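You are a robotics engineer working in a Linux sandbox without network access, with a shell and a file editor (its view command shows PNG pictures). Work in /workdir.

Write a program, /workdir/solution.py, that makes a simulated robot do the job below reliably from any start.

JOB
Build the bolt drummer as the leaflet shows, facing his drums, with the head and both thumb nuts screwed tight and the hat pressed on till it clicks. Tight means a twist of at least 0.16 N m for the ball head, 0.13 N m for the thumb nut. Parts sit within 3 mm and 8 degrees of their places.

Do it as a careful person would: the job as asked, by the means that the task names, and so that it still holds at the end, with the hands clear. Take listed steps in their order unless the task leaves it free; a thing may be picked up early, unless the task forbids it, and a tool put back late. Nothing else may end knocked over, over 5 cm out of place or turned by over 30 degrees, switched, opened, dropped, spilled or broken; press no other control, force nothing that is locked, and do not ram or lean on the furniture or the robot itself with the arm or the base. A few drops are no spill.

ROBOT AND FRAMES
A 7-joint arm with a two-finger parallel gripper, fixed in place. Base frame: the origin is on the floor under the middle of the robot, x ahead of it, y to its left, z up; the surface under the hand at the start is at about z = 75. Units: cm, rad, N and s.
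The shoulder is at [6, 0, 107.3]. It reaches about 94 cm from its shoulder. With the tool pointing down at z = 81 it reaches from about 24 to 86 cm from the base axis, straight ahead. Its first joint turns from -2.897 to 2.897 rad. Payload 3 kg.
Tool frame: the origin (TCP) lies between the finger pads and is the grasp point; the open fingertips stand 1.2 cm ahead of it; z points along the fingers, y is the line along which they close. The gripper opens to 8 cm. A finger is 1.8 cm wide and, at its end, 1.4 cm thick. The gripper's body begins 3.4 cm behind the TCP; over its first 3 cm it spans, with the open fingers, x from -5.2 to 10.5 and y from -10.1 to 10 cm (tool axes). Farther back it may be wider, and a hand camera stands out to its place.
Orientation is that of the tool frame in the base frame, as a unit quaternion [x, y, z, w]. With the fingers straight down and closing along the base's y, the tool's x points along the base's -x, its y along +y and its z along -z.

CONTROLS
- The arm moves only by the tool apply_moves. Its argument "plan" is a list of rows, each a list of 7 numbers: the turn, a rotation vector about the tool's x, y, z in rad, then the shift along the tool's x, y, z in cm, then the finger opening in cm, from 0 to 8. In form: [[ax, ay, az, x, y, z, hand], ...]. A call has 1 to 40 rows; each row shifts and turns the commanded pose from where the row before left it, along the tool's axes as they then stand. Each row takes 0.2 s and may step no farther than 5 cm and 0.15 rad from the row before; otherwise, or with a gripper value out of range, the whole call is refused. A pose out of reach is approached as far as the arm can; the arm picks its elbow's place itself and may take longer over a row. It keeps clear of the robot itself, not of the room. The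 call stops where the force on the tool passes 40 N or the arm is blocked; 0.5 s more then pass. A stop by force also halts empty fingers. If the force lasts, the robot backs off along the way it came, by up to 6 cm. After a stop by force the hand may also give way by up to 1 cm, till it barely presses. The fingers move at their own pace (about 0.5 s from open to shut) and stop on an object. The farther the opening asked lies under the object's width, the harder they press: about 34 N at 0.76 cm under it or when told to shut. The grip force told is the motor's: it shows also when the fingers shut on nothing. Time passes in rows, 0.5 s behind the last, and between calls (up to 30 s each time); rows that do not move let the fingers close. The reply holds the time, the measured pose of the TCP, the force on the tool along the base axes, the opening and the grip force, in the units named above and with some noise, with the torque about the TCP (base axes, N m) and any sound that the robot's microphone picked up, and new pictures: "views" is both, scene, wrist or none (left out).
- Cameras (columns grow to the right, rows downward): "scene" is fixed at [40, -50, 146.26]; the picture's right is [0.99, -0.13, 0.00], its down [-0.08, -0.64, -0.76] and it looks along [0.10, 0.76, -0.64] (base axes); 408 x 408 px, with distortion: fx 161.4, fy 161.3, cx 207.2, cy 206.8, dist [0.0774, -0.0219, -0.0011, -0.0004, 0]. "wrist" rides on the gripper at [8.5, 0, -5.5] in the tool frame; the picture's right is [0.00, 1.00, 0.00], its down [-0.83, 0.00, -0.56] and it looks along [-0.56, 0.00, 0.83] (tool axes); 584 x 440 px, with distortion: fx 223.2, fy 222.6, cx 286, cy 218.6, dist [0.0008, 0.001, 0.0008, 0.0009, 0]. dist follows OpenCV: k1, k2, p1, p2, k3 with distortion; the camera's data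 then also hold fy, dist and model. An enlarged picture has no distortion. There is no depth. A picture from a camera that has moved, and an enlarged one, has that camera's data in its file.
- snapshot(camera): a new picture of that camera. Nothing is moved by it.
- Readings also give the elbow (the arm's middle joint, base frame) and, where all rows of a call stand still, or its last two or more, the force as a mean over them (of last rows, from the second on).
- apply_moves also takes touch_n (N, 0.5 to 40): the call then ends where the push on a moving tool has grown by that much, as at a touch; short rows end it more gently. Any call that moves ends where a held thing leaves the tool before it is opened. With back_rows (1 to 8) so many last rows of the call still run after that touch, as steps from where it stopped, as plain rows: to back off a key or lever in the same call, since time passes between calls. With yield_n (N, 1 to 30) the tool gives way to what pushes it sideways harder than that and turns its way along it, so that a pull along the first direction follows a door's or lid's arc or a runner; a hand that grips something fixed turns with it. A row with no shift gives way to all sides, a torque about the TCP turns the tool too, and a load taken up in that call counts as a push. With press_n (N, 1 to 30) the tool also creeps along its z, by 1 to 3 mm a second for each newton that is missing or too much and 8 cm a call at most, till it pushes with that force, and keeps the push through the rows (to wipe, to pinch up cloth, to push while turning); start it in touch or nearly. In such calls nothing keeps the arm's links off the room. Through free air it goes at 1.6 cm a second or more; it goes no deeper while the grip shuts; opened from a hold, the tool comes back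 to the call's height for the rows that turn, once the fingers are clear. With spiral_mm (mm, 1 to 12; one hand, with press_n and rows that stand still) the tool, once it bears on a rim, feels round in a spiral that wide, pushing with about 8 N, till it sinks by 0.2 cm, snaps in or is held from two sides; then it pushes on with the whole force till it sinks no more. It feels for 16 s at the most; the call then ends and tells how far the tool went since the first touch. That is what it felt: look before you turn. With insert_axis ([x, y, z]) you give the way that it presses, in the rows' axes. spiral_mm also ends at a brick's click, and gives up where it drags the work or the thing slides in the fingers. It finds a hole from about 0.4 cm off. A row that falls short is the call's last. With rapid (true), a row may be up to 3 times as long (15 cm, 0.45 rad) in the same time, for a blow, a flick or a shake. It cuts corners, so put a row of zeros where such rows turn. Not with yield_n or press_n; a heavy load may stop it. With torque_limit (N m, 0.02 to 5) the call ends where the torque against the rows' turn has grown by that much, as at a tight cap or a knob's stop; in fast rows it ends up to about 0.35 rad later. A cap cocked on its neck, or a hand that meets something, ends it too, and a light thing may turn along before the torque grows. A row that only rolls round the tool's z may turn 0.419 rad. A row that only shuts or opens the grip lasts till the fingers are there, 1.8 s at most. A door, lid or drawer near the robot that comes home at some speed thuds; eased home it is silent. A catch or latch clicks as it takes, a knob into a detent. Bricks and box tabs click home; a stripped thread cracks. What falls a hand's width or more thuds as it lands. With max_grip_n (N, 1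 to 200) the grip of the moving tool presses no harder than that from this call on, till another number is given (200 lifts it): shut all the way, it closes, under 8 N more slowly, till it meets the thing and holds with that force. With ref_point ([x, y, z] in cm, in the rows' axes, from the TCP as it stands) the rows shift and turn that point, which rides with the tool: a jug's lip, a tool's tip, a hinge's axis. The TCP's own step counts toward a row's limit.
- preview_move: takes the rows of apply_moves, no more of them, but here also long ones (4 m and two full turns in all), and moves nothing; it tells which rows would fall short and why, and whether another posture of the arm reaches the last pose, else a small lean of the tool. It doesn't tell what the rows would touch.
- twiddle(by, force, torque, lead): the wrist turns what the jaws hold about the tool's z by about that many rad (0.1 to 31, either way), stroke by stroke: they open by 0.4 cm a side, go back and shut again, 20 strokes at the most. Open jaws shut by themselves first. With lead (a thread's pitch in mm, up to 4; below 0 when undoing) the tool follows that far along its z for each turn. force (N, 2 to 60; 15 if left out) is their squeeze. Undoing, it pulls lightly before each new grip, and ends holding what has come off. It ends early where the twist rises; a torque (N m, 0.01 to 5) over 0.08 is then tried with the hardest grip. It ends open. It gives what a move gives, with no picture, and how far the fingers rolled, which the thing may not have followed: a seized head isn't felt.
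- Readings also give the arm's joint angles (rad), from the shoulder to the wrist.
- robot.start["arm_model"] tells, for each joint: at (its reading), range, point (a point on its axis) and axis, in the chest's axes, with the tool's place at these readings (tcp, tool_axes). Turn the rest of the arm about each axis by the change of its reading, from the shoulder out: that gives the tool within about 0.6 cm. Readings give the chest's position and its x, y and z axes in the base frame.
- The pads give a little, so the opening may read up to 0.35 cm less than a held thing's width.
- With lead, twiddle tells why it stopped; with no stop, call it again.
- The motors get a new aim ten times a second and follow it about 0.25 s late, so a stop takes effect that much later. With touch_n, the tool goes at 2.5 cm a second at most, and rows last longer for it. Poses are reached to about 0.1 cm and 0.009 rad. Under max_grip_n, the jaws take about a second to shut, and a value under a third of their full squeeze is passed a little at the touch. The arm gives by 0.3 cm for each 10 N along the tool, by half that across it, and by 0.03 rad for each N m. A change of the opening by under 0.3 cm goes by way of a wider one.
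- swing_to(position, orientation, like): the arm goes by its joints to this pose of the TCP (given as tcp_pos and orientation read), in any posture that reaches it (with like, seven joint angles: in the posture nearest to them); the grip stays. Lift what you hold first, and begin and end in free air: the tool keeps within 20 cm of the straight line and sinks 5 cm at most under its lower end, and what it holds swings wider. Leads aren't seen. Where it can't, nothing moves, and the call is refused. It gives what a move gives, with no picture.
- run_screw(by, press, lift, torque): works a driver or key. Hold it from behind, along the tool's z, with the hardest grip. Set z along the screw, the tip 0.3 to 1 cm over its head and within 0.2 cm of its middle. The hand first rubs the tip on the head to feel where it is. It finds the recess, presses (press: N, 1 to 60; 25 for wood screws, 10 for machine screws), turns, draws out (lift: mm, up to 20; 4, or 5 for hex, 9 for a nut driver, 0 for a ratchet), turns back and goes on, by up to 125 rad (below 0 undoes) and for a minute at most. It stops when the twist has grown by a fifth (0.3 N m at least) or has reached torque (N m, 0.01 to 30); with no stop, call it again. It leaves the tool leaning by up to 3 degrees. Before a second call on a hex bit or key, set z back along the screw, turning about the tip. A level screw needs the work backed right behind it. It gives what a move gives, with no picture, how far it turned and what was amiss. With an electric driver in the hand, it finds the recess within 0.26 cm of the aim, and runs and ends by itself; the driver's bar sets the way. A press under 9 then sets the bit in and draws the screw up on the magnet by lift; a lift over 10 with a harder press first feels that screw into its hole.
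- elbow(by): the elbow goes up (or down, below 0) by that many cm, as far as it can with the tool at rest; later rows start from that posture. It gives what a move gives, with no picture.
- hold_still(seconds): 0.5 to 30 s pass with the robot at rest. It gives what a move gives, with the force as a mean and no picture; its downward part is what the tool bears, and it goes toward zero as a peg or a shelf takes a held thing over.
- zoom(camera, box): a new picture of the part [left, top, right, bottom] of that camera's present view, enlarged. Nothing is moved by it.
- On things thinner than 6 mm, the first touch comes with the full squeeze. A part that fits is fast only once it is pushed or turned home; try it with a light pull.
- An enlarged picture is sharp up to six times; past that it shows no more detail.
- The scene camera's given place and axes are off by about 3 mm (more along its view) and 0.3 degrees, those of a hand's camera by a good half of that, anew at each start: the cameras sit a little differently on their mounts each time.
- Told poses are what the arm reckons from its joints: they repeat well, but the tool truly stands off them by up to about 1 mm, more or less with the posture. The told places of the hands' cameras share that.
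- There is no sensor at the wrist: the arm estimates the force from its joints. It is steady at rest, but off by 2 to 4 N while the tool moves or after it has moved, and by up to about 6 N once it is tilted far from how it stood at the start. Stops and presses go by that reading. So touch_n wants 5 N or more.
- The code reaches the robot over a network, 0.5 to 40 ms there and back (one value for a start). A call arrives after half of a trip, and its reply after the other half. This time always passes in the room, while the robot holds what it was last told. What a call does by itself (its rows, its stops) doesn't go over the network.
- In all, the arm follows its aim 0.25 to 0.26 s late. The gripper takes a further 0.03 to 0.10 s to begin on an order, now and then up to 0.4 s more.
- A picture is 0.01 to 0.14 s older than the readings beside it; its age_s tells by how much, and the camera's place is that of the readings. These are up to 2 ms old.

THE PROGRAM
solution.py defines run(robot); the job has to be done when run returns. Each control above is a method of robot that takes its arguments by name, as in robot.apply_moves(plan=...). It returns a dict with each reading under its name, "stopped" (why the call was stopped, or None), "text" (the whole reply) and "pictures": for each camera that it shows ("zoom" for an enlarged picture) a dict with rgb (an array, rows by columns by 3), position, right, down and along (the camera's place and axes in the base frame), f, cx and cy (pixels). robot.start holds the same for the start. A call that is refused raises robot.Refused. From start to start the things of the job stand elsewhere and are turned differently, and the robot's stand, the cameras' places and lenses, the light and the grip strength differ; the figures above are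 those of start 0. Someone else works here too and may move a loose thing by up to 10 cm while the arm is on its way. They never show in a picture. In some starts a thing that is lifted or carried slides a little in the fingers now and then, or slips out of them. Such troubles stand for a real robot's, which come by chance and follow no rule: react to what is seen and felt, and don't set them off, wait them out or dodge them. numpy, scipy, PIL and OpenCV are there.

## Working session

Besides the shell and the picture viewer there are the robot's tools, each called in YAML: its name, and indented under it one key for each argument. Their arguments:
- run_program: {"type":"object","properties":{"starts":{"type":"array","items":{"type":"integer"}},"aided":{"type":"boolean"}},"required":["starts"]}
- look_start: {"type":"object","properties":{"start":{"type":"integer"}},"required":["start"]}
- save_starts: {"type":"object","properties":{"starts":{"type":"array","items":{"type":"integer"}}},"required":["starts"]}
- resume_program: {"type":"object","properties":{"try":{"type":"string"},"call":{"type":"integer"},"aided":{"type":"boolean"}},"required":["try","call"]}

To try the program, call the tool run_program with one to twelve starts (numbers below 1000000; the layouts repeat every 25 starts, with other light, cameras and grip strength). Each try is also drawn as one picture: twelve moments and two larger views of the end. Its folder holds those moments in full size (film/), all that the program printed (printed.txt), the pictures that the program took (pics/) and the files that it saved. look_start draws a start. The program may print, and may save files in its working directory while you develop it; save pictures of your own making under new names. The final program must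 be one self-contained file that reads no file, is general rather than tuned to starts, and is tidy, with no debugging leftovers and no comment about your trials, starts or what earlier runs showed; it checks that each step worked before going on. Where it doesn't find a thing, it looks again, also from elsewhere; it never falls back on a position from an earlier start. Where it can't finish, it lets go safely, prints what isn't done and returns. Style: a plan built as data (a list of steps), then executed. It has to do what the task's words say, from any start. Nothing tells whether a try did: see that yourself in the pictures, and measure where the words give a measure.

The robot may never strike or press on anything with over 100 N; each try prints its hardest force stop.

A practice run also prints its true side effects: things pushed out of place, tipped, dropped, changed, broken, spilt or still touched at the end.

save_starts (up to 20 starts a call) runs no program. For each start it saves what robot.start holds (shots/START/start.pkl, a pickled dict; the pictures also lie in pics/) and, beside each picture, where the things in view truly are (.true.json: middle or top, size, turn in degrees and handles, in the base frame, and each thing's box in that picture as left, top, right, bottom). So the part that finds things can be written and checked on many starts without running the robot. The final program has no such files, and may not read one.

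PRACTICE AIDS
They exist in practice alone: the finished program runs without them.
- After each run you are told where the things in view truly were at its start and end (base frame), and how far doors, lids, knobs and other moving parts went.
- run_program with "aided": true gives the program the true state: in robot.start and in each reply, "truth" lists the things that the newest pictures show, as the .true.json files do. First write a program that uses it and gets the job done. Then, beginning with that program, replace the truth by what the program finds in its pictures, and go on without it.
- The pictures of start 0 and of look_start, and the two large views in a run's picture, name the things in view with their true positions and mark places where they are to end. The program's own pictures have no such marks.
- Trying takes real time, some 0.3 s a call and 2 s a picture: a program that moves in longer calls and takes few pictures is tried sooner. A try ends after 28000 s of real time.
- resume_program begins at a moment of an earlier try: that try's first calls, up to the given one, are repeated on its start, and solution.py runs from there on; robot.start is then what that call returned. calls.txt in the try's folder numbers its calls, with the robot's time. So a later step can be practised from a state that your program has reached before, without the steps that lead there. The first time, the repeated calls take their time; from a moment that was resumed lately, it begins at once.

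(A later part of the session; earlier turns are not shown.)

```bash
cd /workdir && cat src/e_find.py src/h_bench.py
```

```text
# ---------------------------------------------------------------- finding things

def board_in(views):
    """The pose of the blue board in the views' frame, to about 2 cm; None where they don't show it."""
    axis = np.arange(-100.0, 100.0, 0.5)
    grid = np.stack(np.meshgrid(axis, axis, [BOARD]), -1)[:, :, 0]
    blues = []
    for view in views:
        red, _, blue = np.float32(sample(view.rgb, view.project(grid))).transpose(2, 0, 1)
        blues.append(np.where(view.shows(grid), np.clip((blue - red) / (blue + red + 10) / 0.06 - 1.5, -1, 1), np.nan))
    blue, guesses = np.nan_to_num(np.fmax.reduce(blues)), []
    for yaw in np.arange(0, 2 * np.pi, deg(2)):
        turned = carry(turn(Z * yaw), grid)[..., :2]
        level = sample(blue, (turned - axis[0]) * 2)
        board, margin, plate = (cv2.boxFilter(level, -1, size, normalize=False)
                                for size in ((137, 59), (153, 75), (41, 25)))
        worth = (2 * board - margin - 2 * np.roll(plate, -10, 0)) / (137 * 59)
        guesses.append((worth.max(), shift(*turned.reshape(-1, 2)[worth.argmax()]) @ turn(Z * yaw)))
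    worth, pose = max(guesses, key=lambda guess: guess[0])
    return pose if worth > 0.4 else None


@cache
def rough_outline(shape, direction):
    return shape.outline(shape.centre + 28 * unit(np.array(direction, float)), 0.4)


def rough_match(shape, pose, views, offsets):
    """The best of some shifts of a pose, and about how many cm of its outline meet edges there."""
    met = 0
    for view in views:
        direction = unit(carry(inverse(pose), view.eye) - shape.centre)
        points, tangents = rough_outline(shape, tuple(np.rint(4 * direction)))
        points, tangents = carry(pose, points), tangents @ pose[:3, :3].T
        shown = view.shows(points)
        met = met + edges_met(view, points[shown], tangents[shown], offsets, 0.25)
    return shift(*offsets[met.argmax()]) @ pose, 0.4 * met.max()


def warmth(points, views):
    """How much redder than blue some points look."""
    shares = []
    for view in views:
        if view.shows(points).any():
            red, _, blue = view.colours(points[view.shows(points)]).T
            shares.append(np.median((red - blue) / (red + blue + 10)))
    return np.mean(shares) if shares else 0.0


def has_its_colour(kind, pose, views, least=0.1):
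    """Whether a brass or red part looks at least that warm at this pose, and a steel part doesn't look like brass."""
    seen = warmth(carry(pose, 0.8 * kind.shape.cloud + 0.1 * kind.height * Z), views)
    return seen > least if kind.warm else seen < 0.3 or kind.pale_top


def depth_in(body, others):
    """How deep a body reaches into any of some others; below 0 where it stays clear of them."""
    (shape, pose), deepest = body, -np.inf
    for other, place in others:
        if length(carry(pose, shape.centre) - carry(place, other.centre)) < shape.radius + other.radius:
            between = inverse(place) @ pose
            deepest = max(deepest, -other.distance(carry(between, shape.cloud)).min(),
                          -shape.distance(carry(inverse(between), other.cloud)).min())
    return deepest


def gap_to(point, bodies):
    return min((shape.distance(carry(inverse(pose), point)) for shape, pose in bodies), default=np.inf)


def busyness(view):
    """How much strong edge lies about every fourth pixel, apart from the things at the back of the desk."""
    pixels = np.stack(np.meshgrid(*(np.arange(0, side, 4.0) for side in view.size)), -1)
    ground = view.on_level(pixels, DESK + 0.1)
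    free = (np.min([block.distance(ground) for block in NEIGHBOURS], 0) > 0.5) & (ground[..., 1] > FRONT + 0.4)
    energy = length(view.gradients) ** 2
    strong = cv2.blur(energy / (energy + 800), (4, 4))[::4, ::4] * free
    return cv2.GaussianBlur(strong, (0, 0), 0.1 * view.scale(np.median(ground, (0, 1))))


def busy_spots(views, x, y):
    """The places over a patch of the ground where all views show something, the busiest first."""
    grid = np.stack(np.meshgrid(np.arange(x[0] - 1, x[1] + 1, 0.25), np.arange(y[0] - 1, y[1] + 1, 0.25), [0.0]), -1)
    grid = grid[:, :, 0] + ground_under(grid) * Z
    heights = np.array([0.6, 1.3, 2.0, 2.8, 3.6, 4.5])
    maps = [busyness(view) for view in views]
    votes = np.array([np.min([sample(busy, view.project(grid + Z * height) / 4) for view, busy in zip(views, maps)], 0)
                      * (1 - 0.06 * height) for height in heights])
    best = votes.max(0)
    peaks = (best == cv2.dilate(best, np.ones((5, 5)))) & (best > 0.06)
    peaks[:2], peaks[-2:], peaks[:, :2], peaks[:, -2:] = (False,) * 4
    return (grid + Z * heights[votes.argmax(0)][..., None])[peaks][np.argsort(-best[peaks])]


def settled(name, pose, views, covers, reach):
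    """A part fitted from about this pose; upright where little speaks against that."""
    shape = KIT[name].shape
    match = fit(shape, pose, views, loose(0.15, 0.3), reach, covers)
    axis = match.pose[:3, 2] * np.sign(match.pose[2, 2])
    if angle(axis, Z) < deg(16):
        upright = nudged(match.pose, carry(match.pose, shape.centre), np.append(np.cross(axis, Z), np.zeros(3)))
        plain = fit(shape, upright, views, loose((0.004, 0.004, 0.1), 0.1), 0.25, covers)
        if plain.proof > 0.8 * match.proof:
            match = plain
    return Part(name, right_way_up(KIT[name], match.pose, views), match.support, match.proof)


def right_way_up(kind, pose, views):
    """The pose, or the flipped one where the pale rim, or the colour and hole of the end that shows, ask for that."""
    if not kind.pale_top:
        return pose
    eye, view = max(((unit(carry(inverse(pose), view.eye)), view) for view in views), key=lambda seen: abs(seen[0][2]))
    if abs(eye[2]) < 0.3:
        arc = ring(np.zeros(3), Z, 1.35, 0.2)[0]
        foot, top = (warmth(carry(pose, arc[arc @ eye > 0.8] + Z * z), [view]) for z in (0.1, kind.height - 0.1))
        return pose if foot > top else pose @ kind.flip
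    hole, end = (carry(pose, ring(Z * kind.height * (eye[2] > 0), Z, radius, 0.2)[0]) for radius in (0.2, 0.8))
    pale = warmth(end, [view]) < 0.17 and np.median(view.colours(hole)) > 0.65 * np.median(view.colours(end))
    return pose if pale == (eye[2] > 0) else pose @ kind.flip


def seen_through(part, views, others):
    """Whether the views show the edges of things that the part would hide."""
    back, worths = inverse(part.pose), [np.zeros(10)]
    for body, view in product([body for body in others if gap_to(part.middle, [body]) < 0.6], views):
        points, tangents = seen_outline(*body, view)
        hidden = part.kind.shape.covers(carry(back, points), carry(back, view.eye))
        if hidden.any():
            worths.append(Trace(view, points[hidden], tangents[hidden], 3).match(np.zeros(hidden.sum()), 1.0)[1])
    return np.concatenate(worths).mean() > max(part.support, 0.3)


def believable(part, views, others):
    """Whether a fitted part has its colour, and rests on something without reaching into it."""
    cloud = carry(part.pose, part.kind.shape.cloud)
    height = (cloud[:, 2] - ground_under(cloud)).min()
    return (part.support > 0.22 and height > -0.35
            and (-np.inf if height < 0.4 else -0.3) <= depth_in(part.body, others) < 0.3
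            and min(block.distance(cloud).min() for block in NEIGHBOURS) > -0.4
            and has_its_colour(part.kind, part.pose, views)
            and (part.certain or not seen_through(part, views, others)))


def turned_to_fit(part, views, others):
    """A doubtful part fitted anew, from the best of some turns and shifts on the ground."""
    poses = [nudged(part.pose, part.middle, np.append(Z * yaw, np.zeros(3))) for yaw in np.arange(-0.3, 0.31, 0.1)]
    return settled(part.name, sweep(part.kind.shape, poses, views, (0.7 * X, 0.7 * Y), 0.1), views, others, 0.25)


def tilted_to_fit(part, views, others):
    """A doubtful part fitted anew, from the best of some turns and shifts every way."""
    shape, pose = part.kind.shape, part.pose
    for size in 0.25, 0.12:
        poses = [nudged(pose, carry(pose, shape.centre), np.append(size * np.array(way), np.zeros(3)))
                 for way in product((-1, 0, 1), repeat=3)]
        pose = sweep(shape, poses, views, 2.8 * size * np.eye(3), 0.6 * size, others)
    return settled(part.name, pose, views, others, 0.2)


def judged(guesses, views, others, count=7):
    """The likeliest of some rough guesses (name, pose, worth), fitted; those that hold up, the best first."""
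    likely = [(name, pose) for name, pose, worth in sorted(guesses, key=lambda guess: -guess[2])
              if worth > 0.5 and has_its_colour(KIT[name], pose, views, least=-0.1)]
    parts = [settled(name, pose, views, others, 0.4) for name, pose in likely[:count]]
    lying = sorted((part for part in parts if abs(part.pose[2, 2]) < 0.9 and part.proof > 1), key=lambda part: -part.worth)
    if not any(part.certain for part in parts):
        parts += [turned_to_fit(part, views, others) for part in lying[:2]]
    return sorted((part for part in parts if believable(part, views, others)), key=lambda part: -part.worth)


def guesses_about(spot, views, names, share=1 / 3):
    """Rough guesses at what lies on the ground about a spot: the best share of each kind's ways to rest."""
    foot, guesses = np.append(spot[:2], ground_under(spot)), []
    for name in names:
        kind, bests = KIT[name], []
        for rest in kind.rests if len(names) > 4 else [*kind.rests, *kind.falls]:
            rough = []
            for posture in kind.postures(rest):
                offsets = lattice(np.diag(np.maximum(carry(posture, kind.trunk).max(0) + 0.2, 1.0))[:2], 0.25)
                offsets[:, 2] = ground_under(foot + offsets) - foot[2]
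                rough.append((name, *rough_match(kind.shape, shift(*foot) @ posture, views, offsets)))
            bests.append(max(rough, key=lambda guess: guess[2]))
        guesses += sorted(bests, key=lambda guess: -guess[2])[:1 + int(len(bests) * share)]
    return guesses


def searched_about(spot, views, name, others):
    """The fits that hold up of a part in each of its ways to rest, after a fine search of the ground about a spot."""
    kind, foot = KIT[name], shift(*spot[:2], ground_under(spot))
    poses = [sweep(kind.shape, [foot @ posture for posture in kind.postures(rest)], views, (1.5 * X, 1.5 * Y), 0.1, others)
             for rest in (*kind.rests, *kind.falls)]
    return [part for part in (settled(name, pose, views, others, 0.25) for pose in poses) if believable(part, views, others)]


def guesses_on(rest, views, names):
    """Rough guesses at what stands upright on a peg's shoulder."""
    guesses = []
    for name in names:
        kind = KIT[name]
        foot = shift(*rest - Z * kind.mouth)
        turns = np.arange(0, 2 * np.pi / kind.sides, 0.17) if kind.sides else [0]
        rough = [(name, *rough_match(kind.shape, foot @ turn(Z * a), views, np.zeros((1, 3)))) for a in turns]
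        guesses.append(max(rough, key=lambda guess: guess[2]))
    return guesses


def recognise(views, x, y, names, known):
    """What parts of some kinds the views may show on a patch of the ground, apart from the known bodies."""
    others, parts, sure = FITTINGS + known, [], []
    for px, py, _, shoulder, _ in PEGS:
        taken = any(length(carry(pose, shape.centre)[:2] - (px, py)) < 0.3 for shape, pose in known)
        if x[0] - 2 < px < x[1] + 2 and y[0] - 2 < py < y[1] + 2 and not taken:
            found = judged(guesses_on(np.array([px, py, shoulder]), views, names), views, others)
            found = [part for part in found if length(part.pose[:2, 3] - (px, py)) < 0.25 and part.pose[2, 2] > 0.98]
            parts, sure = parts + found, sure + [part.body for part in found[:1] if part.certain]
    views = [view.without([(BASE, HERE), (RACK, HERE), *known, *sure]) for view in views]
    for spot in busy_spots(views, x, y):
        if gap_to(spot, known + sure) > 0.7 and gap_to(spot, FITTINGS + [(block, HERE) for block in NEIGHBOURS]) > 0.3:
            found = judged(guesses_about(spot, views, names), views, others + sure)
            parts, sure = parts + found, sure + [part.body for part in found[:1] if part.certain]
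    return parts


def picked_out(candidates, names):
    """The best choice of some candidates that can be there together, one at most for each entry of names."""
    rivalries = []
    for part in sorted(candidates, key=lambda part: -part.worth):
        for rivals in rivalries:
            if length(part.middle - rivals[0].middle) < 1.0 or depth_in(part.body, [rivals[0].body]) > 0.25:
                rivals.append(part)
                break
        else:
            rivalries.append([part])
    table = [[next((part for part in rivals if part.name == name), None) for name in names] for rivals in rivalries]
    worths = np.reshape([[max(part.worth, 0) if part else 0 for part in row] for row in table], (-1, len(names)))
    return [table[i][j] for i, j in zip(*linear_sum_assignment(worths, maximize=True)) if table[i][j]]


# ---------------------------------------------------------------- keeping track of the parts

AHEAD = deg(90)
WHOLE_DESK, WIDER_DESK = ((-47, 35), (FRONT, 21.5)), ((-60, 45), (FRONT, 23))
STATIONS = [((-10, -2.5, 101.5), (10, -2.5, 101.5)),  # pairs of places to look at a patch from
            ((7, -9, 98), (-7, 3, 98)),
            ((-9, -9, 97), (6, 4, 99))]


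def about(point, radius):
    return point + corners((-radius, radius), (-radius, radius), (-0.6 * radius, 0.6 * radius))


def levelled(pose):
    """The level frame that puts the plinth where this pose of the board does."""
    yaw = turn(Z * np.arctan2(pose[1, 0], pose[0, 0]))
    return shift(*carry(pose, PLINTH.centre) - carry(yaw, PLINTH.centre)) @ yaw


def camera_turn(views, places):
    """How the camera is turned on its mount, from the places where views from several sides put one point."""
    slopes = np.array([view.pose[:3, :3] @ np.cross(np.eye(3), carry(inverse(view.pose), place)).T
                       for view, place in zip(views, places)])
    slopes, errors = (slopes - slopes.mean(0)).reshape(-1, 3), (np.mean(places, 0) - places).ravel()
    return turn(np.linalg.solve(slopes.T @ slopes + 100 * np.eye(3), slopes.T @ errors))


class Bench:
    """What lies loose, what is built, and the looking that finds it out."""

    def __init__(self, arm, names):
        self.arm, self.names, self.loose, self.built, self.mistaken = arm, names, [], [], []
        self.viewpoints = cycle(STATIONS)

    def bodies(self, without=None):
        return [part.body for part in self.loose + self.built if part is not without]

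    def room(self, without=None):
        return Room(self.bodies(without))

    @property
    def unbuilt(self):
        return Counter(self.names) - Counter(part.name for part in self.built)

    @property
    def missing(self):
        return list((self.unbuilt - Counter(part.name for part in self.loose)).elements())

    def strike_off(self, part):
        self.loose.remove(part)
        self.mistaken.append(part)

    def enter(self, part):
        """Lists a part as loose; where that is one too many, the least likely other goes, and its place is told."""
        others = sorted((other for other in self.loose if other.name == part.name), key=lambda other: other.worth)
        self.loose.append(part)
        if len(others) >= self.unbuilt[part.name]:
            self.strike_off(others[0])
            return others[0].middle

    def find_board(self):
        """Puts the arm's origin on the board, and calibrates the camera."""
        arm = self.arm
        scene = arm.robot.start["pictures"]["scene"]
        views = [View(picture, told_pose(picture)) for picture in (scene, arm.lens)]
        for azimuth in (0, 0.9, -0.9, None):
            if (board := board_in(views)) is not None:
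                break
            if azimuth is None:
                raise Failure("the board is not to be seen")
            arm.move(*way_between(arm.tool, turn(Z * azimuth) @ downward(0, (50, 0, 115)), arm.shoulder))
            views.append(arm.look(about(arm.tool[:3, 3], 100)))
        arm.origin = board
        arm.straighten()
        if not any(self.measure_board(np.array([0, -5, rise])) for rise in (0, -3, 3)):
            raise Failure("the board can't be measured")

    def measure_board(self, middle):
        """Looks at the board from four places to settle its pose and the camera's; tells whether that held up."""
        arm, whole, close = self.arm, [], []
        for station in self.stations(middle, [(-12, -7, 101), (12, -7, 101), (12, 7, 98), (-12, 7, 98)]):
            self.visit(station)
            whole += [arm.look(BASE.cloud)] if len(whole) < 2 else []
            close.append(arm.look(about(PLINTH.centre, 9)))
        if (board := board_in(whole)) is None:
            return False
        board = fit(BASE, board, whole, loose((0.002, 0.002, 0.03), (0.6, 0.6, 0.2)), 1.2).pose
        places = [carry(fit(PLINTH, board, [view], loose(0.004, 0.3), 0.5).pose, PLINTH.centre) for view in close]
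        arm.correction = arm.correction @ camera_turn(close, places)
        if not arm.calibrate():
            return False
        views = [arm.view(view.picture) for view in whole + close]
        match = fit(BASE, board, views, loose((0.002, 0.002, 0.02), 0.4), 0.8)
        arm.origin = arm.origin @ levelled(match.pose)
        return match.support > 0.3

    def stations(self, middle, offsets):
        """Tool poses at these offsets from a place, drawn toward the arm till it takes them with ease."""
        poses = np.array([downward(AHEAD, middle + offset) for offset in offsets])
        away = (middle - self.arm.shoulder) * (1, 1, 0)
        ways = [shift(*unit(away) * np.sign(50 - length(away)) * way) @ poses for way in range(40)]
        return min(ways, key=lambda way: max(self.arm.strain(way).max(), 0.3))

    def visit(self, station):
        """Takes the hand to a place to look from, or as near to it as the arm gets."""
        for again in (False, True):
            if again or self.arm.crooked:
                self.arm.straighten()
            with suppress(Setback):
                return self.arm.travel(station, self.room())

    def take_stock(self):
        """Looks over the desk for all parts; once more, from elsewhere, where some were not seen."""
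        for _ in range(2):
            if self.missing:
                self.survey(*WHOLE_DESK)

    def find(self, name, last_seen=None):
        """A loose part of that name; it is looked for near where it was last seen, then everywhere."""
        if last_seen is not None and name in self.missing:
            self.survey(*(np.clip(middle + np.array([-13, 13]), *span) for middle, span in zip(last_seen, WIDER_DESK)))
        for patch in (WHOLE_DESK, WHOLE_DESK, WIDER_DESK, None):
            if parts := [part for part in self.loose if part.name == name]:
                return min(parts, key=lambda part: -part.worth if last_seen is None else length(part.middle - last_seen))
            if patch:
                self.survey(*patch)
        raise Failure(f"the {name} is nowhere to be seen")

    def survey(self, x, y):
        """Looks over a patch of the desk, tile by tile, for the parts that are missing or in doubt."""
        xs, ys = (np.linspace(*span, 1 + int(np.ceil((span[1] - span[0]) / size))) for span, size in ((x, 21), (y, 15)))
        tiles = [(a, b) for row, b in enumerate(zip(ys, ys[1:])) for a in list(zip(xs, xs[1:]))[::(-1) ** row]]
        candidates = [part for part in self.loose if not part.certain
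                      and x[0] < part.middle[0] < x[1] and y[0] < part.middle[1] < y[1]]
        known = [part.body for part in self.loose + self.built if part not in candidates]
        wanted, doubted, sure = self.missing, list(candidates), []
        names = wanted + [part.name for part in doubted]
        offsets, self.arm.opening = next(self.viewpoints), 8.0
        for a, b in tiles:
            views = []
            for station in self.stations(np.array([np.mean(a), np.mean(b), 0]), offsets):
                self.visit(station)
                views.append(self.arm.look(corners((a[0] - 2.5, a[1] + 2.5), (b[0] - 2.5, b[1] + 2.5), (DESK + 2,))))
            found = recognise(views, a, b, sorted(set(names)), known + [part.body for part in sure])
            candidates += [part for part in found if not any(part.name == other.name and not part.certain
                           and length(part.middle - other.middle) < 0.5 for other in self.mistaken)]
            sure = [part for part in picked_out(candidates, names) if part.certain]
            if not Counter(wanted) - Counter(part.name for part in sure):
                break
        self.loose = [part for part in self.loose if part not in doubted] + picked_out(candidates, names)
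```

```bash
cd /workdir && cat src/f_reach.py src/i_plan.py src/k_job.py
```

```text
# ---------------------------------------------------------------- what the arm can reach

SHOULDER = (6.0, 0.0, 0.0)  # from the chest
UPPER_ARM, FOREARM, WRIST_BACK, WRIST_ASIDE, FOREARM_BEND = 32.66, 39.28, 20.7, 8.8, deg(12.1)


def dot(a, b):
    return (a * b).sum(-1)


class Posture:
    """How the arm stands, with its elbow up, at each of some tool poses."""

    def __init__(self, tools, shoulder):
        x, z, tip = tools[..., :3, 0], tools[..., :3, 2], tools[..., :3, 3]
        aside = unit((tip - shoulder) * (1, 1, 0))
        for _ in range(6):
            self.wrist = tip - WRIST_BACK * z - WRIST_ASIDE * aside
            self.span, way = length(self.wrist - shoulder), unit(self.wrist - shoulder)
            left = unit(np.cross(Z, way))
            cosine = (FOREARM ** 2 + self.span ** 2 - UPPER_ARM ** 2) / (2 * FOREARM * self.span)
            dip = (np.arccos(np.clip(cosine, -1, 1)) + FOREARM_BEND)[..., None]
            self.forearm = np.cos(dip) * way - np.sin(dip) * np.cross(way, left)
            aside = unit(self.forearm - dot(self.forearm, z)[..., None] * z)
        self.hinge = np.cross(aside, z)
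        self.bend = np.arccos(np.clip(dot(self.forearm, z), -1, 1))
        self.swivel = np.arccos(np.clip(dot(self.hinge, left), -1, 1))
        self.roll = wrap(np.arctan2(dot(np.cross(x, aside), z), -dot(x, aside)) + 0.78) - 0.78

    @property
    def strain(self):
        """How awkward it is; infinite where the arm can't take it or would touch the room."""
        nearness = np.stack([(self.span - 67) / 4.8, (38 - self.span) / 12, (0.6 - self.bend) / 0.4,
                             (self.swivel - 1.1) / 0.85, (self.roll - 1.2) / 0.8, (-2.75 - self.roll) / 0.8])
        strain = (1.3 * np.maximum(nearness, 0) ** 2 + 100 * np.maximum(nearness - 0.75, 0) ** 2).sum(0)
        links = np.stack([self.wrist + 7 * self.hinge, self.wrist - 7 * self.hinge, self.wrist - 14 * self.forearm])
        gap = np.min([block.distance(links).min(0) for block in NEIGHBOURS] + [links[..., 2].min(0) - 78], 0)
        return np.where((nearness.max(0) < 1) & (gap > 7), strain, np.inf)


def way_between(a, b, shoulder):
    """Tool poses from a to b that turn the wrist the way that stays within its range."""
    def split(pose):
        lean = aligning(-Z, pose[:3, 2])
        x = (inverse(lean) @ pose)[:3, 0]
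        roll = Posture(pose, shoulder).roll
        return cv2.Rodrigues(lean[:3, :3])[0][:, 0], roll + wrap(azimuth(pose[:3, 3]) - np.arctan2(-x[1], -x[0]) - roll)

    def azimuth(point):
        return np.arctan2(point[1] - shoulder[1], point[0] - shoulder[0])

    (lean_a, roll_a), (lean_b, roll_b) = split(a), split(b)
    count = 2 + int(max(length(b[:3, 3] - a[:3, 3]) / 4, (abs(roll_b - roll_a) + length(lean_a) + length(lean_b)) / 0.12))
    for straightening in (0, 1):
        poses = []
        for t in np.linspace(0, 1, count):
            point = (1 - t) * a[:3, 3] + t * b[:3, 3]
            lean = ((1 - t) * lean_a + t * lean_b) * (1 - straightening * np.sin(np.pi * t))
            poses.append(shift(*point) @ turn(lean) @ downward(azimuth(point) - (1 - t) * roll_a - t * roll_b, (0, 0, 0)))
        if np.isfinite(Posture(np.array(poses), shoulder).strain).all():
            break
    return poses


# ---------------------------------------------------------------- keeping clear

def rise_past(planes, points):
    """How far a convex body must rise to leave all of some points behind it."""
    up = np.where(np.abs(planes[:, 2]) < 1e-6, 1e-6, planes[:, 2])
    crossings = (points @ planes[:, :3].T + planes[:, 3]) / up
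    enters, leaves = crossings[:, up > 0].max(1), crossings[:, up < 0].min(1)
    return leaves[enters < leaves].max(initial=-np.inf)


class Room:
    """The things that the hand keeps clear of: the fixed ones and the given bodies."""

    def __init__(self, bodies):
        self.points = np.vstack([carry(pose, shape.cloud) for shape, pose in FITTINGS + bodies])

    def plus(self, body):
        room = Room([body])
        room.points = np.vstack([self.points, carry(body[1], body[0].cloud)])
        return room

    def near(self, corners, margin):
        low, high = corners.min(0) - margin, corners.max(0) + margin
        x, y, z = self.points.T
        return self.points[(z > low[2]) & (x > low[0]) & (x < high[0]) & (y > low[1]) & (y < high[1])]

    def rise(self, tool, blocks, margin):
        """How far some blocks that ride on the tool must rise to be clear, there and all the way up."""
        needed = 0.0
        for block in blocks:
            rim, normals = carry(tool, block.rim), block.planes[:, :3] @ tool[:3, :3].T
            planes = np.column_stack([normals, block.planes[:, 3] - normals @ tool[:3, 3] - margin])
            needed = max(needed, rise_past(planes, self.near(rim, margin)),
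                         (ground_under(rim, margin) + margin - rim[:, 2]).max())
            for neighbour in NEIGHBOURS:
                if neighbour.distance(rim).min() < margin:
                    needed = max(needed, rise_past(neighbour.planes * (1, 1, -1, 1) - (0, 0, 0, margin), rim * (1, 1, -1)))
        return needed

    def headroom(self, tool, opening, margin=0.1):
        """How far the hand must rise to be clear; its body keeps more distance than its fingers."""
        return max(self.rise(tool, fingers(round(opening, 1)).solids, margin), self.rise(tool, HAND, margin + 0.2))

    def hides(self, point, camera):
        """Whether a camera misses a point, or sees it behind something that stands apart from it."""
        sight = Rod(point + 4 * unit(camera.eye - point), camera.eye, 0.4)
        return bool(not camera.shows(point, 20) or sight.distance(self.points).min() < 0)

    def touches(self, tool, blocks, margin):
        back = inverse(tool)
        return any(block.distance(carry(back, self.near(carry(tool, block.rim), margin))).min(initial=np.inf) < margin
                   for block in blocks)

    def in_hand(self, tool, opening, margin=0.1):
        """Whether something reaches into the hand."""
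        return self.touches(tool, fingers(round(opening, 1)).solids, margin) or self.touches(tool, HAND, margin + 0.2)


# ---------------------------------------------------------------- planning how to move a part

PAD_POINTS = [(0, 0.2, 0), (0, 0.5, 0.05), (0, 0.8, 0.2),  # where on a pad a part may lie: x, z and cost
              (0.3, 0.7, 0.25), (-0.3, 0.7, 0.25), (0.58, 0.88, 0.6), (-0.58, 0.88, 0.6)]
PAD_TIP_POINTS = [(0, 1.05, 1.5), (0.7, 1.02, 2), (-0.7, 1.02, 2)]  # for thin parts that lie flat
PAD_EDGE_POINTS = [(0, 0.6, 0), (0, 1.0, 0.6), (0.68, 1.0, 0.9), (-0.68, 1.0, 0.9)]
CLEARANCES = [(1.6, 0.3, 0), (1.4, 0.1, 0.3), (2.6, 0.1, 0.4),  # spare opening, distance to be kept, and cost
              (0.7, 0.1, 0.8), (0.6, 0.01, 2.5)]
LETTING_GO = 0.8  # how far the fingers open to let go
GRAZE = 0.3  # how much lower than is clear of the ground the fingertips may be sent for a pick


class Seat(NamedTuple):
    """Where a part is to be put."""
    pose: np.ndarray
    lead: float = 0.0  # how far above that it first meets its post
    slack: float = 0.0

    @property
    def drop(self):
        """How far it may slide down by itself."""
        return max(self.lead - 1.0, 0.1) + self.slack


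class Grasp(NamedTuple):
    pose: np.ndarray  # of the tool as it comes, in the part's frame
    closed: np.ndarray  # the same, once the part has settled between the fingers
    pinch: tuple  # where between the pads it is then, in the tool's frame
    width: float
    span: float  # what the fingers must go round
    cost: float
    back: float = 0.0  # how much of the way in runs along the fingers
    path: tuple = ()  # for a rough grasp, the shifts that draw the part out before it is lifted


class Picks(NamedTuple):
    """The grasps that may suit a part where it lies."""
    grasps: list
    bounds: np.ndarray  # the least that each may cost
    best: callable  # tells for an index the true cost, and the grasp at the best of the part's like sides


class Move(NamedTuple):
    cost: float
    grasp: Grasp
    seat: Seat


def grasps_at(kind, pinches, pad_points):
    grasps = []
    for middle, way, width, cost, skew in pinches:
        span = width / np.cos(skew) + 2 * abs(np.tan(skew))
        for side in (1, -1) if kind.sides == 1 else (1,):
            across = shift(*middle) @ aligning(Y, side * way)
            skewed = shift(*middle) @ turn(X * skew) @ shift(*np.negative(middle))
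            for pitch, (x, z, pad_cost) in product(deg(np.arange(0, 360, 7.5)), pad_points):
                closed = across @ turn(Y * pitch) @ shift(-x, 0, -z)
                grasps.append(Grasp(skewed @ closed, closed, (x, 0, z), width, span, cost + pad_cost))
    return grasps


@cache
def sure_grasps(kind):
    return grasps_at(kind, kind.pinches, PAD_POINTS + PAD_TIP_POINTS * (kind.height < 0.5))


@cache
def all_grasps(kind):
    return sure_grasps(kind) + grasps_at(kind, kind.handles, PAD_EDGE_POINTS)


def cheapest(bounds, cost_of, enough):
    """The least (cost, index, detail) by cost_of, trying indices in the order of lower bounds for their costs."""
    best = np.inf, None, None
    for index in np.argsort(bounds):
        if bounds[index] >= best[0] or not enough:
            break
        cost, detail = cost_of(index)
        enough -= np.isfinite(cost)
        best = (cost, index, detail) if cost < best[0] else best
    return best


class Planner:
    """Finds grasps that suit both where a part lies and where it goes; room is all but that part."""

    def __init__(self, kind, room, shoulder, shunned=()):
        self.kind, self.room, self.shoulder, self.shunned = kind, room, shoulder, shunned
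        self.corners = np.vstack([block.faces.reshape(-1, 3) for block in HAND[:3]])
        self.corners = np.vstack([np.unique(self.corners, axis=0), corners((-0.9, 0.9), (-1.5, 1.5), (1.2,))])

    def lowness(self, tools):
        """How far some tool poses must rise to be clear of the ground."""
        points = self.corners @ tools[:, :3, :3].transpose(0, 2, 1) + tools[:, None, :3, 3]
        return (ground_under(points) + 0.1 - points[..., 2]).max(-1, initial=0)

    def bounds(self, tools, drop=GRAZE):
        """The least that some tool poses cost: for their lean, the arm's strain and their height over the ground."""
        lean, bounds = np.arccos(np.clip(-tools[..., 2, 2], -1, 1)), np.full(tools.shape[:-2], np.inf)
        tools, fair = tools[lean < deg(65)], lean < deg(65)
        costs = Posture(tools, self.shoulder).strain + (lean[fair] / 0.6) ** 2
        bounds[fair] = np.where(self.lowness(tools) > drop, np.inf, costs)
        return bounds

    def repeats(self, tool):
        """How often about this pose has been tried in vain."""
        return sum(np.abs(other - tool).max() < 0.4 for other in self.shunned)

    def pick_cost(self, tool, grasp, room):
        """What a pick costs for its tightness, and the opening to come down with."""
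        cost = 1.5 * self.repeats(tool)
        if (low := self.lowness(tool[None])[0]) > 0:
            cost, tool = cost + 2 + 3 * low, shift(z=low + 0.01) @ tool
        if not (room.touches(tool, fingers(round(grasp.span + 0.3, 1)).solids, 0.08)
                or self.room.touches(tool, fingers(round(grasp.width - 0.1, 1)).solids, 0.05)):
            for spare, margin, tightness in CLEARANCES:
                opening = min(grasp.span + spare, 8)
                if (grasp.span + spare <= 8.2 and room.headroom(tool @ shift(z=-grasp.back), opening, margin) <= 0
                        and not (grasp.back and room.in_hand(tool, opening, margin))):
                    return cost + tightness, opening
        return np.inf, None

    def opening(self, part, grasp):
        """The opening to come down with for a grasp; None where it can't be taken."""
        tool = part.pose @ grasp.pose
        if np.isfinite(self.bounds(tool[None])[0]):
            return self.pick_cost(tool, grasp, self.room.plus(part.body))[1]

    def put_cost(self, tool, width, seat):
        """What putting a part costs for how far above its seat the hand must stop, and that height."""
        height = self.room.headroom(tool, width + LETTING_GO, 0.12)
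        if height <= seat.drop:
            height = max(height, self.room.rise(tool, fingers(round(width, 1)).solids, 0.12))
        return (height * (0.3 if self.kind.sides else 0.12) if height <= seat.drop else np.inf), height

    def best_put(self, tools, bounds, width, seat):
        def cost_of(i):
            cost, height = self.put_cost(tools[i], width, seat)
            return bounds[i] + cost, height
        return cheapest(bounds, cost_of, 5)

    def put(self, held, width, seat, near=None):
        """For a part held so: the cost, its pose on the seat and the height to let go at. Near is a tool pose to keep to."""
        poses = seat.pose @ self.kind.alike
        tools = poses @ inverse(held)
        bounds = self.bounds(tools, seat.drop)
        if near is not None:
            bounds += 3 * np.minimum(np.abs(tools - near)[:, :3, :3].max((1, 2)), 0.3)
        cost, index, height = self.best_put(tools, bounds, width, seat)
        return cost, None if index is None else poses[index], height

    def options(self, pose, tools, drop=GRAZE):
        """Some tool poses in the part's frame (rows), on a part in all its like poses (columns), and their bounds."""
        tools = (pose @ self.kind.alike)[None] @ np.reshape(tools, (-1, 1, 4, 4))
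        return tools, self.bounds(tools, drop)

    def picks(self, pose, grasps):
        tools, bounds = self.options(pose, [grasp.pose for grasp in grasps])
        bounds += np.array([[grasp.cost] for grasp in grasps])
        fair, room = np.flatnonzero(np.isfinite(bounds).any(1)), self.room.plus((self.kind.shape, pose))

        @cache
        def best(index):
            g = fair[index]
            cost, i, _ = cheapest(bounds[g], lambda i: (bounds[g, i] + self.pick_cost(tools[g, i], grasps[g], room)[0], 0), 5)
            alike = self.kind.alike[i or 0]
            return cost, grasps[g]._replace(pose=alike @ grasps[g].pose, closed=alike @ grasps[g].closed)

        return Picks([grasps[g] for g in fair], bounds[fair].min(1), best)

    def floor(self, picks, seat):
        """The least that a move with one of some picks to a seat may cost."""
        bounds = self.options(seat.pose, [grasp.closed for grasp in picks.grasps], seat.drop)[1]
        return (picks.bounds + bounds.min(1)).min(initial=np.inf)

    def move(self, picks, seat):
        """The best move with one of some picks straight to a seat, or None."""
        tools, bounds = self.options(seat.pose, [grasp.closed for grasp in picks.grasps], seat.drop)

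        def cost_of(g):
            putting = self.best_put(tools[g], bounds[g], picks.grasps[g].width, seat)[0]
            picking, grasp = picks.best(g) if np.isfinite(putting) else (np.inf, None)
            return picking + putting, grasp

        cost, _, grasp = cheapest(picks.bounds + bounds.min(1), cost_of, 25)
        return grasp and Move(cost, grasp, seat)

    def free_spots(self):
        """Some places on the board with room for the part, the best first."""
        grid = np.stack(np.meshgrid(np.arange(-30, 31, 1.5), np.arange(-11, 12, 1.5), [BOARD]), -1).reshape(-1, 3)
        free = np.minimum(KDTree(self.room.points[:, :2]).query(grid[:, :2])[0], PLATE_BLOCK.distance(grid + 0.5 * Z))
        worth = np.where(free > self.kind.shape.radius + 1, np.minimum(free, 7), -np.inf)
        worth -= np.abs(length((grid - self.shoulder)[:, :2]) - 62) / 6
        spots = []
        for _ in range(3):
            spots.append(grid[worth.argmax()])
            worth[length(grid - spots[-1]) < 10] -= 10
        return spots

    def stops(self, downs, slack=0.0):
        """Seats on free places for the part with one of some directions down."""
        return [Seat(shift(*spot) @ posture, slack=slack) for spot in self.free_spots()
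                for postures in map(self.kind.postures, downs) for posture in postures[::1 + len(postures) // 14]]

    def detour(self, picks, seat):
        """The best first move of two that take the part to a seat by way of a free place, at the cost of both."""
        stops = self.stops(self.kind.stands or self.kind.rests[:2])
        onward = [self.picks(stop.pose, sure_grasps(self.kind)) for stop in stops]

        def cost_of(i):
            first = self.move(picks, stops[i])
            second = first and self.move(onward[i], seat)
            return (first.cost + second.cost, first) if second else (np.inf, None)

        floors = np.array([self.floor(picks, stop) + self.floor(again, seat) for stop, again in zip(stops, onward)])
        cost, _, first = cheapest(floors, cost_of, 3)
        return first and first._replace(cost=cost)

    def toppling(self, picks, down, slack):
        """The best move that lets the part go on a free place, just over the board, with that direction down."""
        stops = self.stops([down], slack)

        def cost_of(i):
            move = self.move(picks, stops[i])
            return move.cost if move else np.inf, move

        return cheapest([self.floor(picks, stop) for stop in stops], cost_of, 3)[2]

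    def plan(self, pose, seat):
        """The next move to make with a part that is to go to a seat, or None."""
        direct = self.move(self.picks(pose, sure_grasps(self.kind)), seat)
        if direct and direct.cost < 6:
            return direct
        picks = self.picks(pose, all_grasps(self.kind))
        detour = self.detour(picks, seat)
        if direct or detour:
            return detour if not direct or detour and detour.cost + 1 < direct.cost else direct
        return next(filter(None, (self.toppling(picks, down, slack) for slack in (2.5, 5) for down in self.kind.tips)), None)


# ---------------------------------------------------------------- the job

def on(support, z, name, yaw=0.0, action="slide_on", thread=None):
    """The step that puts a part over a post or pin (x, y, top) down to height z."""
    x, y, top = support
    return Step(action, name, Seat(shift(x, y, z) @ turn(Z * yaw), top - z - KIT[name].mouth), thread)


CENTRE_POST, LEFT_POST, RIGHT_POST = (0, 8.8, 86.6), (-8.21, 6.6, 83.46), (8.21, 6.6, 84.49)
LEFT_PIN, RIGHT_PIN, CROWN = (-4.2, 3, 80.2), (4.2, 3, 80.2), (0, 8.8, 88.25)
HEAD_THREAD = Thread(pitch=0.125, entry=0.5, grip=1.75, spare=0.6, twist=0.16)
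NUT_THREAD = Thread(pitch=0.1, entry=0.66, grip=1.42, spare=1.0, twist=0.13)

PLAN = [  # in the leaflet's order
    on(LEFT_PIN, PLATE, "brass sleeve"),
    on(RIGHT_PIN, PLATE, "brass sleeve"),
    on(CENTRE_POST, PLATE, "long nut"),
    Step("slide_on", "ball bearing", Seat(shift(0, 1.3, 78.73) @ turn(X * deg(90)), 0.7)),
    on(CENTRE_POST, 79.6, "wide washer"),
    on(RIGHT_PIN, 79.1, "six-sided drum"),
    on(LEFT_PIN, 79.1, "copper drum"),
    on(CENTRE_POST, 79.85, "leg nut", yaw=deg(1)),  # tightening the head turns both nuts back a little
    on(RIGHT_POST, PLATE, "tall sleeve"),
    on(LEFT_POST, PLATE, "steel sleeve"),
    on(CENTRE_POST, 81.05, "coil spring"),
    on(LEFT_POST, 80.9, "small cymbal"),
    on(CENTRE_POST, 84.08, "arm nut", yaw=deg(2)),
    on(RIGHT_POST, 82.9, "large cymbal"),
    on(LEFT_POST, 81.35, "felt washer"),
    on(CENTRE_POST, 85.2, "ball head", action="screw_on", thread=HEAD_THREAD),
    on(LEFT_POST, 81.83, "small cymbal"),
    on(CROWN, 87.72, "hat", action="press_on"),
    on(LEFT_POST, 82.27, "thumb nut", action="screw_on", thread=NUT_THREAD),
    on(RIGHT_POST, 83.37, "thumb nut", action="screw_on", thread=NUT_THREAD),
]


def run(robot):
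    arm, steps = Arm(robot), list(PLAN)
    builder = Builder(arm, Bench(arm, [step.name for step in steps]))
    try:
        builder.bench.find_board()
        builder.bench.take_stock()
        while steps:
            builder.do(steps[0])
            steps.pop(0)
        print("The drummer is built.")
    except (Failure, Setback) as reason:
        print(f"Stopped: {reason}. Not done: {', '.join(step.name for step in steps)}.")
    builder.recover()
    with suppress(Setback):
        arm.straighten()
```

```bash
cd /workdir && cat src/c_parts.py | sed -n 1,265p
```

```text
# ---------------------------------------------------------------- the kit

UP, OVER, SIDE = (0, 0, -1), (0, 0, 1), (1, 0, 0)  # a part's direction that points down


class Pinch(NamedTuple):
    """Where the pads may take a part."""
    middle: tuple
    way: np.ndarray  # of closing
    width: float
    cost: float = 0.0
    skew: float = 0.0  # how far the part, lying on its side, turns as the fingers close


@dataclass(eq=False)
class Kind:
    """A kind of part. Its origin is the middle of its foot; its z runs up its bore."""
    shape: Shape
    pinches: list
    rests: list  # its directions that may point down when it lies loose
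    handles: tuple = ()  # more pinches, good enough to move it to a better place
    stands: tuple = ()  # those that it may be put down with, where they are not its first two rests
    falls: tuple = ()  # more rests, that it only takes after a fall
    tips: tuple = (UP, (1, 0, -1.2), SIDE)  # those to let it go with so that it topples to a handier rest, the best first
    sides: int = 0  # how many turns about z look alike; 0 where it is round
    flips: bool = False  # whether it is alike either way up
    warm: bool = False  # whether it is of brass or red
    pale_top: bool = False  # whether only the colour tells its top from its copper foot
    squeeze: float = 20.0  # the grip to carry it with

    @cached_property
    def trunk(self):
        """Points on its main body."""
        return self.shape.solids[0].skin(1)

    @cached_property
    def height(self):
        return float(self.trunk[:, 2].max())

    @cached_property
    def alike(self):
        """The turns that leave it as it was."""
        count = self.sides or 24
        turns = [turn(Z * 2 * np.pi * i / count) for i in range(count)]
        return np.array(turns + [self.flip @ t for t in turns if self.flips])

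    @cached_property
    def mouth(self):
        """The height of its bore's lower end."""
        return 0.0 if self.sides else float(self.shape.skin[np.hypot(*self.shape.skin[:, :2].T) < 0.9, 2].min())

    @cached_property
    def flip(self):
        return shift(z=self.height) @ turn(X * np.pi)

    @cache
    def postures(self, down):
        """The ways it may lie with that direction down on a level ground at height 0, its body over the origin."""
        lying = aligning(np.array(down, float), -Z)
        middle = carry(lying, Z * self.height / 2)
        lying = shift(-middle[0], -middle[1], -carry(lying, self.shape.skin)[:, 2].min()) @ lying
        repeats = self.sides if down[:2] == (0, 0) else 1 + (self.flips and down[2] == 0)
        count = int(np.ceil(min(16 * self.shape.radius, 36) / repeats)) if repeats else 1
        return [turn(Z * 2 * np.pi * i / (count * max(repeats, 1))) @ lying for i in range(count)]


def mirrored(x, y, z):
    return (x, y, z), (-x, y, z)


def sleeve(inner, outer, height, bevel, **traits):
    return Kind(Shape(tube(inner, outer, height, bevel)), [Pinch(Z * (height - min(0.45, 0.35 * height)), X, 2 * outer)],
                [UP, SIDE], [Pinch(Z * height / 2, Z, height, 1)], flips=True, **traits)


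def cymbal(radius):
    shape = Shape(Lathe((0.345, 0.3), (0.7, 0.3), (radius, 0), (radius, 0.15), (0.7, 0.44), (0.345, 0.46)))
    return Kind(shape, [Pinch(Z * 0.07, X, 2 * radius)], [UP, OVER], tips=((1, 0, -0.25),), warm=True)


def leg(side):
    hip, knee, ankle = (side * np.array(p) for p in ((0.45, -0.8, 0.6), (1.4, -3.01, 0.81), (1.7, -3.33, -2.55)))
    foot = Block(side * corners((1.45, 1.98), (-4.2, -3.05), (-2.96, -2.6)))
    return [Rod(hip, knee, 0.23), Rod(knee, ankle, 0.23), foot]


def drumming_arm(side):
    shoulder, elbow, hand, butt, tip = (side * np.array(p) for p in (
        (0.88, 0, 0.62), (2.6, -0.41, -0.99), (2.4, -2.6, -0.58), (2.24, -2.18, -0.39), (3.63, -5.14, -1.58)))
    return [Rod(shoulder, elbow, 0.195), Rod(elbow, hand, 0.195), Rod(shoulder, shoulder, 0.28),
            Rod(hand, hand, 0.31), Rod(butt, tip, 0.11)]


def limb_pinches(rods):
    """Pinches across single rods."""
    return [Pinch(rod.a + share * (rod.b - rod.a), way, 2 * rod.radius, 1.5) for rod in rods for share in (0.3, 0.75)
            for way in ring(np.zeros(3), unit(rod.b - rod.a), 1, 0.35)[0][:9]]


LEGS, ARMS = both_sides(leg), both_sides(drumming_arm)
KIT = {
    "brass sleeve": sleeve(0.345, 0.6, 2.5, 0.03, warm=True),
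    "steel sleeve": sleeve(0.345, 0.6, 4.6, 0.03),
    "tall sleeve": sleeve(0.345, 0.6, 6.6, 0.03),
    "coil spring": sleeve(0.45, 0.685, 3.0, 0.07),
    "felt washer": sleeve(0.345, 0.7, 0.8, 0, warm=True, squeeze=8),
    "wide washer": Kind(Shape(tube(0.44, 1.5, 0.25, 0)), [Pinch(Z * 0.12, X, 3.0)], [UP], flips=True),
    "small cymbal": cymbal(1.7),
    "large cymbal": cymbal(2.4),
    "thumb nut": Kind(
        Shape(Lathe((0.335, 0), (0.84, 0), (0.89, 0.15), (0.89, 0.95), (0.84, 1.1), (0.335, 1.1))),
        [Pinch(Z * 0.7, X, 1.78)], [UP, SIDE], flips=True),
    "long nut": Kind(
        Shape(hexagon(1.7, 3.0, deg(30)), bore=nut_bore(0.44, 3.0, 0.08)),
        [Pinch(Z * 2.55, X, 1.7), Pinch(Z * 2.55, Y, 1.96, 0.5), Pinch(Z * 1.5, Y, 1.96, 0.6)],
        [UP, SIDE], [Pinch((0.4, 0, 1.5), Z, 3.0, 1 + 3 * abs(skew), skew) for skew in deg([-24, -12, 0, 12, 24])]
        + [Pinch(Z * 2.2, Y, 1.96, 1 + 3 * abs(skew), skew) for skew in deg([-31, -26, -14, 14, 26, 31])],
        sides=6, flips=True),
    "ball bearing": Kind(
        Shape(tube(0.85, 2.0, 1.2, 0.06), tube(1.2, 1.6, 1.2, 0)),
        [Pinch(Z * 0.6, X, 4.0)], [UP, SIDE], stands=(SIDE, (1, 0, 0.13)), flips=True),
    "copper drum": Kind(
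        Shape(Lathe((0, 0), (1.33, 0), (1.33, 1.4), (1.39, 1.4), (1.39, 1.6), (0, 1.6))),
        [Pinch(Z * 1.1, X, 2.78)], [UP, SIDE, OVER], pale_top=True),
    "six-sided drum": Kind(
        Shape(hexagon(2.7, 1.4, deg(30)), Lathe((0, 1), (1.31, 1), (1.31, 1.6), (0, 1.6))),
        [Pinch(Z * 0.9, X, 2.7), Pinch(Z * 0.9, Y, 3.12, 0.6)], [UP, SIDE, OVER], sides=6),
    "leg nut": Kind(
        Shape(hexagon(1.9, 1.2, deg(30)), *LEGS, bore=nut_bore(0.44, 1.2, 0.08)),
        [Pinch(Z * 0.65, X, 1.9)], [(0, 0.75, -1), UP, (0, 0.33, -1), (0, 1.1, -1), (0, -0.1, 1)],
        [Pinch((0, -3.05, 0.4), X, 3.36, 0.6), Pinch((0, -3.6, -2.78), X, 3.96, 1), *limb_pinches(LEGS[:2] + LEGS[3:5])],
        stands=((0, 0.75, -1),), falls=(*mirrored(1, 0.18, 0.1), (0, -1, 0.28)), sides=1,
        tips=((0, 1, -0.3), *mirrored(0.55, 0.5, -0.66), (0, -0.6, -1), *mirrored(1, 0.1, 0.4))),
    "arm nut": Kind(
        Shape(hexagon(1.7, 1.1), *ARMS, bore=nut_bore(0.44, 1.1, 0.08)),
        [Pinch(Z * 0.6, Y, 1.7), Pinch((0, -1.2, -0.84), X, 5.55, 0.3)],
        [(0, 1.05, -1), (0, 0.11, -1), (0, 0.5, -1), (0, -0.5, 1)],
        limb_pinches(ARMS[:2] + ARMS[5:7]), stands=((0, 1.05, -1),), sides=1,
        falls=(OVER, (0, 1, 0), *mirrored(0.72, 0.41, 0.56), *mirrored(0.5, 1, 0)),
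        tips=((0, 1, -0.35), *mirrored(1, 1, -0.6), (0, -1, -0.58))),
    "ball head": Kind(
        Shape(Rod((0, 0, 1.5), (0, 0, 1.5), 1.25), Lathe((0.42, 0), (0.7, 0), (0.7, 1), (0.42, 1)),
              Lathe((0, 2), (0.72, 2), (0.72, 2.52), (0.25, 2.52), (0.25, 2.85), (0.17, 3.05), (0, 3.05)),
              bore=Lathe((0.26, 2.52), (1, 2.52), (1, 3), (0.26, 3))),
        [Pinch(Z * 1.5, X, 2.5)], [UP, (1, 0, -0.2), (1, 0, 1.1)],
        [Pinch(Z * 1.5, unit(X + Z * slope), 2.5, 0.5) for slope in (-0.5, -0.35, -0.2, 0.2, 0.35, 0.5)]),
    "hat": Kind(
        Shape(Lathe((0, 0), (1.5, 0), (1.5, 0.16), (0.805, 0.16), (0.805, 1.06), (0.705, 1.16), (0, 1.16))),
        [Pinch(Z * 0.75, X, 1.61), Pinch(Z * 0.08, X, 3.0, 0.5)], [UP, (1, 0, 0.75), OVER],
        tips=((1, 0, -0.55), (1, 0, 0.75))),
}


@dataclass(eq=False)
class Part:
    name: str
    pose: np.ndarray
    support: float = 0.0  # the share of its outline that was seen
    proof: float = 0.0  # the length of that in cm, less what chance would give

    @property
    def worth(self):
        return self.proof * self.support

    @property
    def certain(self):
        return self.support > 0.4 and self.proof > 8

    @property
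    def kind(self):
        return KIT[self.name]

    @property
    def body(self):
        return self.kind.shape, self.pose

    @property
    def middle(self):
        return carry(self.pose, Z * self.kind.height / 2)


# ---------------------------------------------------------------- the work place
# All is reckoned in the frame of the blue board: from its middle, x to the right, y toward the leaflet.

DESK, BOARD, PLATE = 75.0, 75.6, 76.6  # heights
FRONT = -21.7  # the desk's near edge
HERE = np.eye(4)


def post(x, y, radius, top):
    """A steel post with a threaded tip."""
    neck = top - 2 * radius - 0.58
    return Lathe((0, PLATE), (radius - 0.015, PLATE), (radius - 0.015, neck), (radius, neck), (radius, top - radius / 2),
                 (radius - 0.1, top), (0, top), at=shift(x, y))


def cradle(side):
    wall = [(x, 0.7 + side[0] * y, z) for x in (-1.8, 1.8)
            for y, z in ((0.66, PLATE), (0.94, PLATE), (0.94, 77.43), (0.78, 77.43), (0.66, 77.25))]
    roller = Lathe((0, -0.2), (0.3, -0.2), (0.3, 1.6), (0, 1.6), at=shift(side[0] * 1.43, 0, 76.93) @ turn(-X * deg(90)))
    pin = Lathe((0, PLATE), (0.285, PLATE), (0.285, 80.08), (0.195, 80.2), (0, 80.2), at=shift(side[0] * 4.2, 3))
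    return [Block(wall), roller, pin]


def peg(x, y, radius, shoulder, top):
    """A wooden peg; a part rests on its shoulder."""
    foot = [(2.1 * radius, BOARD), (2.1 * radius, shoulder)] if shoulder > BOARD else []
    profile = (0, BOARD), *foot, (radius, shoulder), (radius, top - 0.1), (radius - 0.08, top), (0, top)
    return Shape(Lathe(*profile, at=shift(x, y)))


PLATE_BLOCK = Block(np.vstack([corners((-10, 10), (-1, 11), (BOARD, PLATE - 0.08)),
                               corners((-9.92, 9.92), (-0.92, 10.92), (PLATE,))]))
IRONS = [post(0, 8.8, 0.4, 86.6), post(-8.21, 6.6, 0.3, 83.46), post(8.21, 6.6, 0.3, 84.49), *both_sides(cradle)]
PLINTH = Shape(PLATE_BLOCK, *IRONS)
PEGS = [(-28.5, 10, 0.38, 78.8, 79.6), (-20, 10, 0.38, BOARD, 76.4), (-14.5, 10, 0.36, BOARD, 76.2),
        (15, 10, 0.37, 76.8, 77.35), (21.5, 10, 0.38, BOARD, 76.4), (27.5, 10, 0.28, 77.0, 77.4),
        (-29, 1, 0.28, 77.0, 77.4), (-21.5, 2.5, 0.28, BOARD, 76.4), (-15, 2.5, 0.28, BOARD, 76.4),
        (27.5, 1.5, 0.38, 77.6, 78.4), (20.5, -3.5, 0.28, BOARD, 76.4), (-27, -7.5, 0.28, 77.0, 77.4),
        (-7.5, -7, 0.27, 76.4, 76.8), (9, -7, 0.28, BOARD, 76.4)]
RACK = Shape(*(box((23.7, 27.3), y, (BOARD, 76.4)) for y in ((-10.45, -10.15), (-8.85, -8.55))),
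             *(box(x, (-10.2, -8.8), (BOARD, 76.25)) for x in ((23.8, 24.35), (26.65, 27.2))))
FITTINGS = [(shape, HERE) for shape in (*map(Shape, IRONS), *(peg(*p) for p in PEGS), RACK)]
GROUND = [box((-150, 58), (FRONT, 80), (60, DESK)), box((-34, 34), (-14.5, 14.5), (DESK, BOARD)), PLATE_BLOCK]
BASE = Shape(*GROUND[1:], *IRONS, *(peg(*p).solids[0] for p in PEGS))
NEIGHBOURS = [Block([(x, y, z) for x in (-5.2, 35.7) for y, z in ((15.6, DESK), (30.8, 101.5), (45, 101.5), (45, DESK))]),
              box((-42, -5), (22, 37), (DESK, 78.5)),  # the leaflet, then the keyboard,
              box((36, 54), (8.7, 31), (DESK, 77.7)),  # the scale and what stands behind them
              box((-150, 60), (37, 80), (DESK, 130))]


def ground_under(points, margin=0.0):
    x, y = np.abs(points[..., 0]) - margin, points[..., 1]
    on_plate, on_board = (x < 10) & (np.abs(y - 5) < 6 + margin), (x < 34) & (np.abs(y) < 14.5 + margin)
    return np.where(on_plate, PLATE, np.where(on_board, BOARD, DESK))


# ---------------------------------------------------------------- the hand, in the tool's frame

def pad_edges(opening):
    """The edges of the finger pads that the wrist camera sees."""
    lines = [[(0.9, 0.953, 0.7), (0.9, 0.949, -0.6)], [(0.9, 1.35, -0.706), (0.9, 1.0, -0.706)],
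             [(0.8, 0.811, -0.712), (-0.8, 0.811, -0.712)], [(-0.86, 0.75, -0.671), (-0.86, 0.1, -0.671)],
             [(0.765, 0.1, 0.96), (0.765, 1.3, 0.96)]]
    return Shape(*[Wire(*(line + Y * opening / 2) * (1, side, 1)) for line in lines for side in (-1, 1)])


@cache
def fingers(opening):
    finger = np.vstack([corners((-0.9, 0.9), (0, 1.4), (1.2,)), corners((-0.92, 0.92), (0, 1.5), (-0.7,)),
                        corners((-1.1, 1.1), (0.3, 2.8), (-3.4,))])
    return Shape(*[Block((finger + Y * opening / 2) * (1, side, 1)) for side in (-1, 1)])


def slab(half_width, *profile):
    return Block([(x, y, z) for x, z in profile for y in (-half_width, half_width)])


HAND = [slab(10.2, *((side * x, z) for side in (-1, 1) for x, z in ((1.7, -3.4), (2.2, -5), (2.7, -11)))),
        slab(1.7, (-5.3, -4.4), (-2, -4.4), (-2, -11), (-5.3, -11)),
        slab(2.3, (9.4, -4.8), (7.4, -6.2), (9.1, -8.5), (11, -7.2)),
        slab(2.3, (2, -9), (7.6, -6.4), (9.1, -8.5), (2, -12)),
        Block(np.vstack([ring(Z * z, Z, 5.2, 4)[0] for z in (-11, -27)]))]
```

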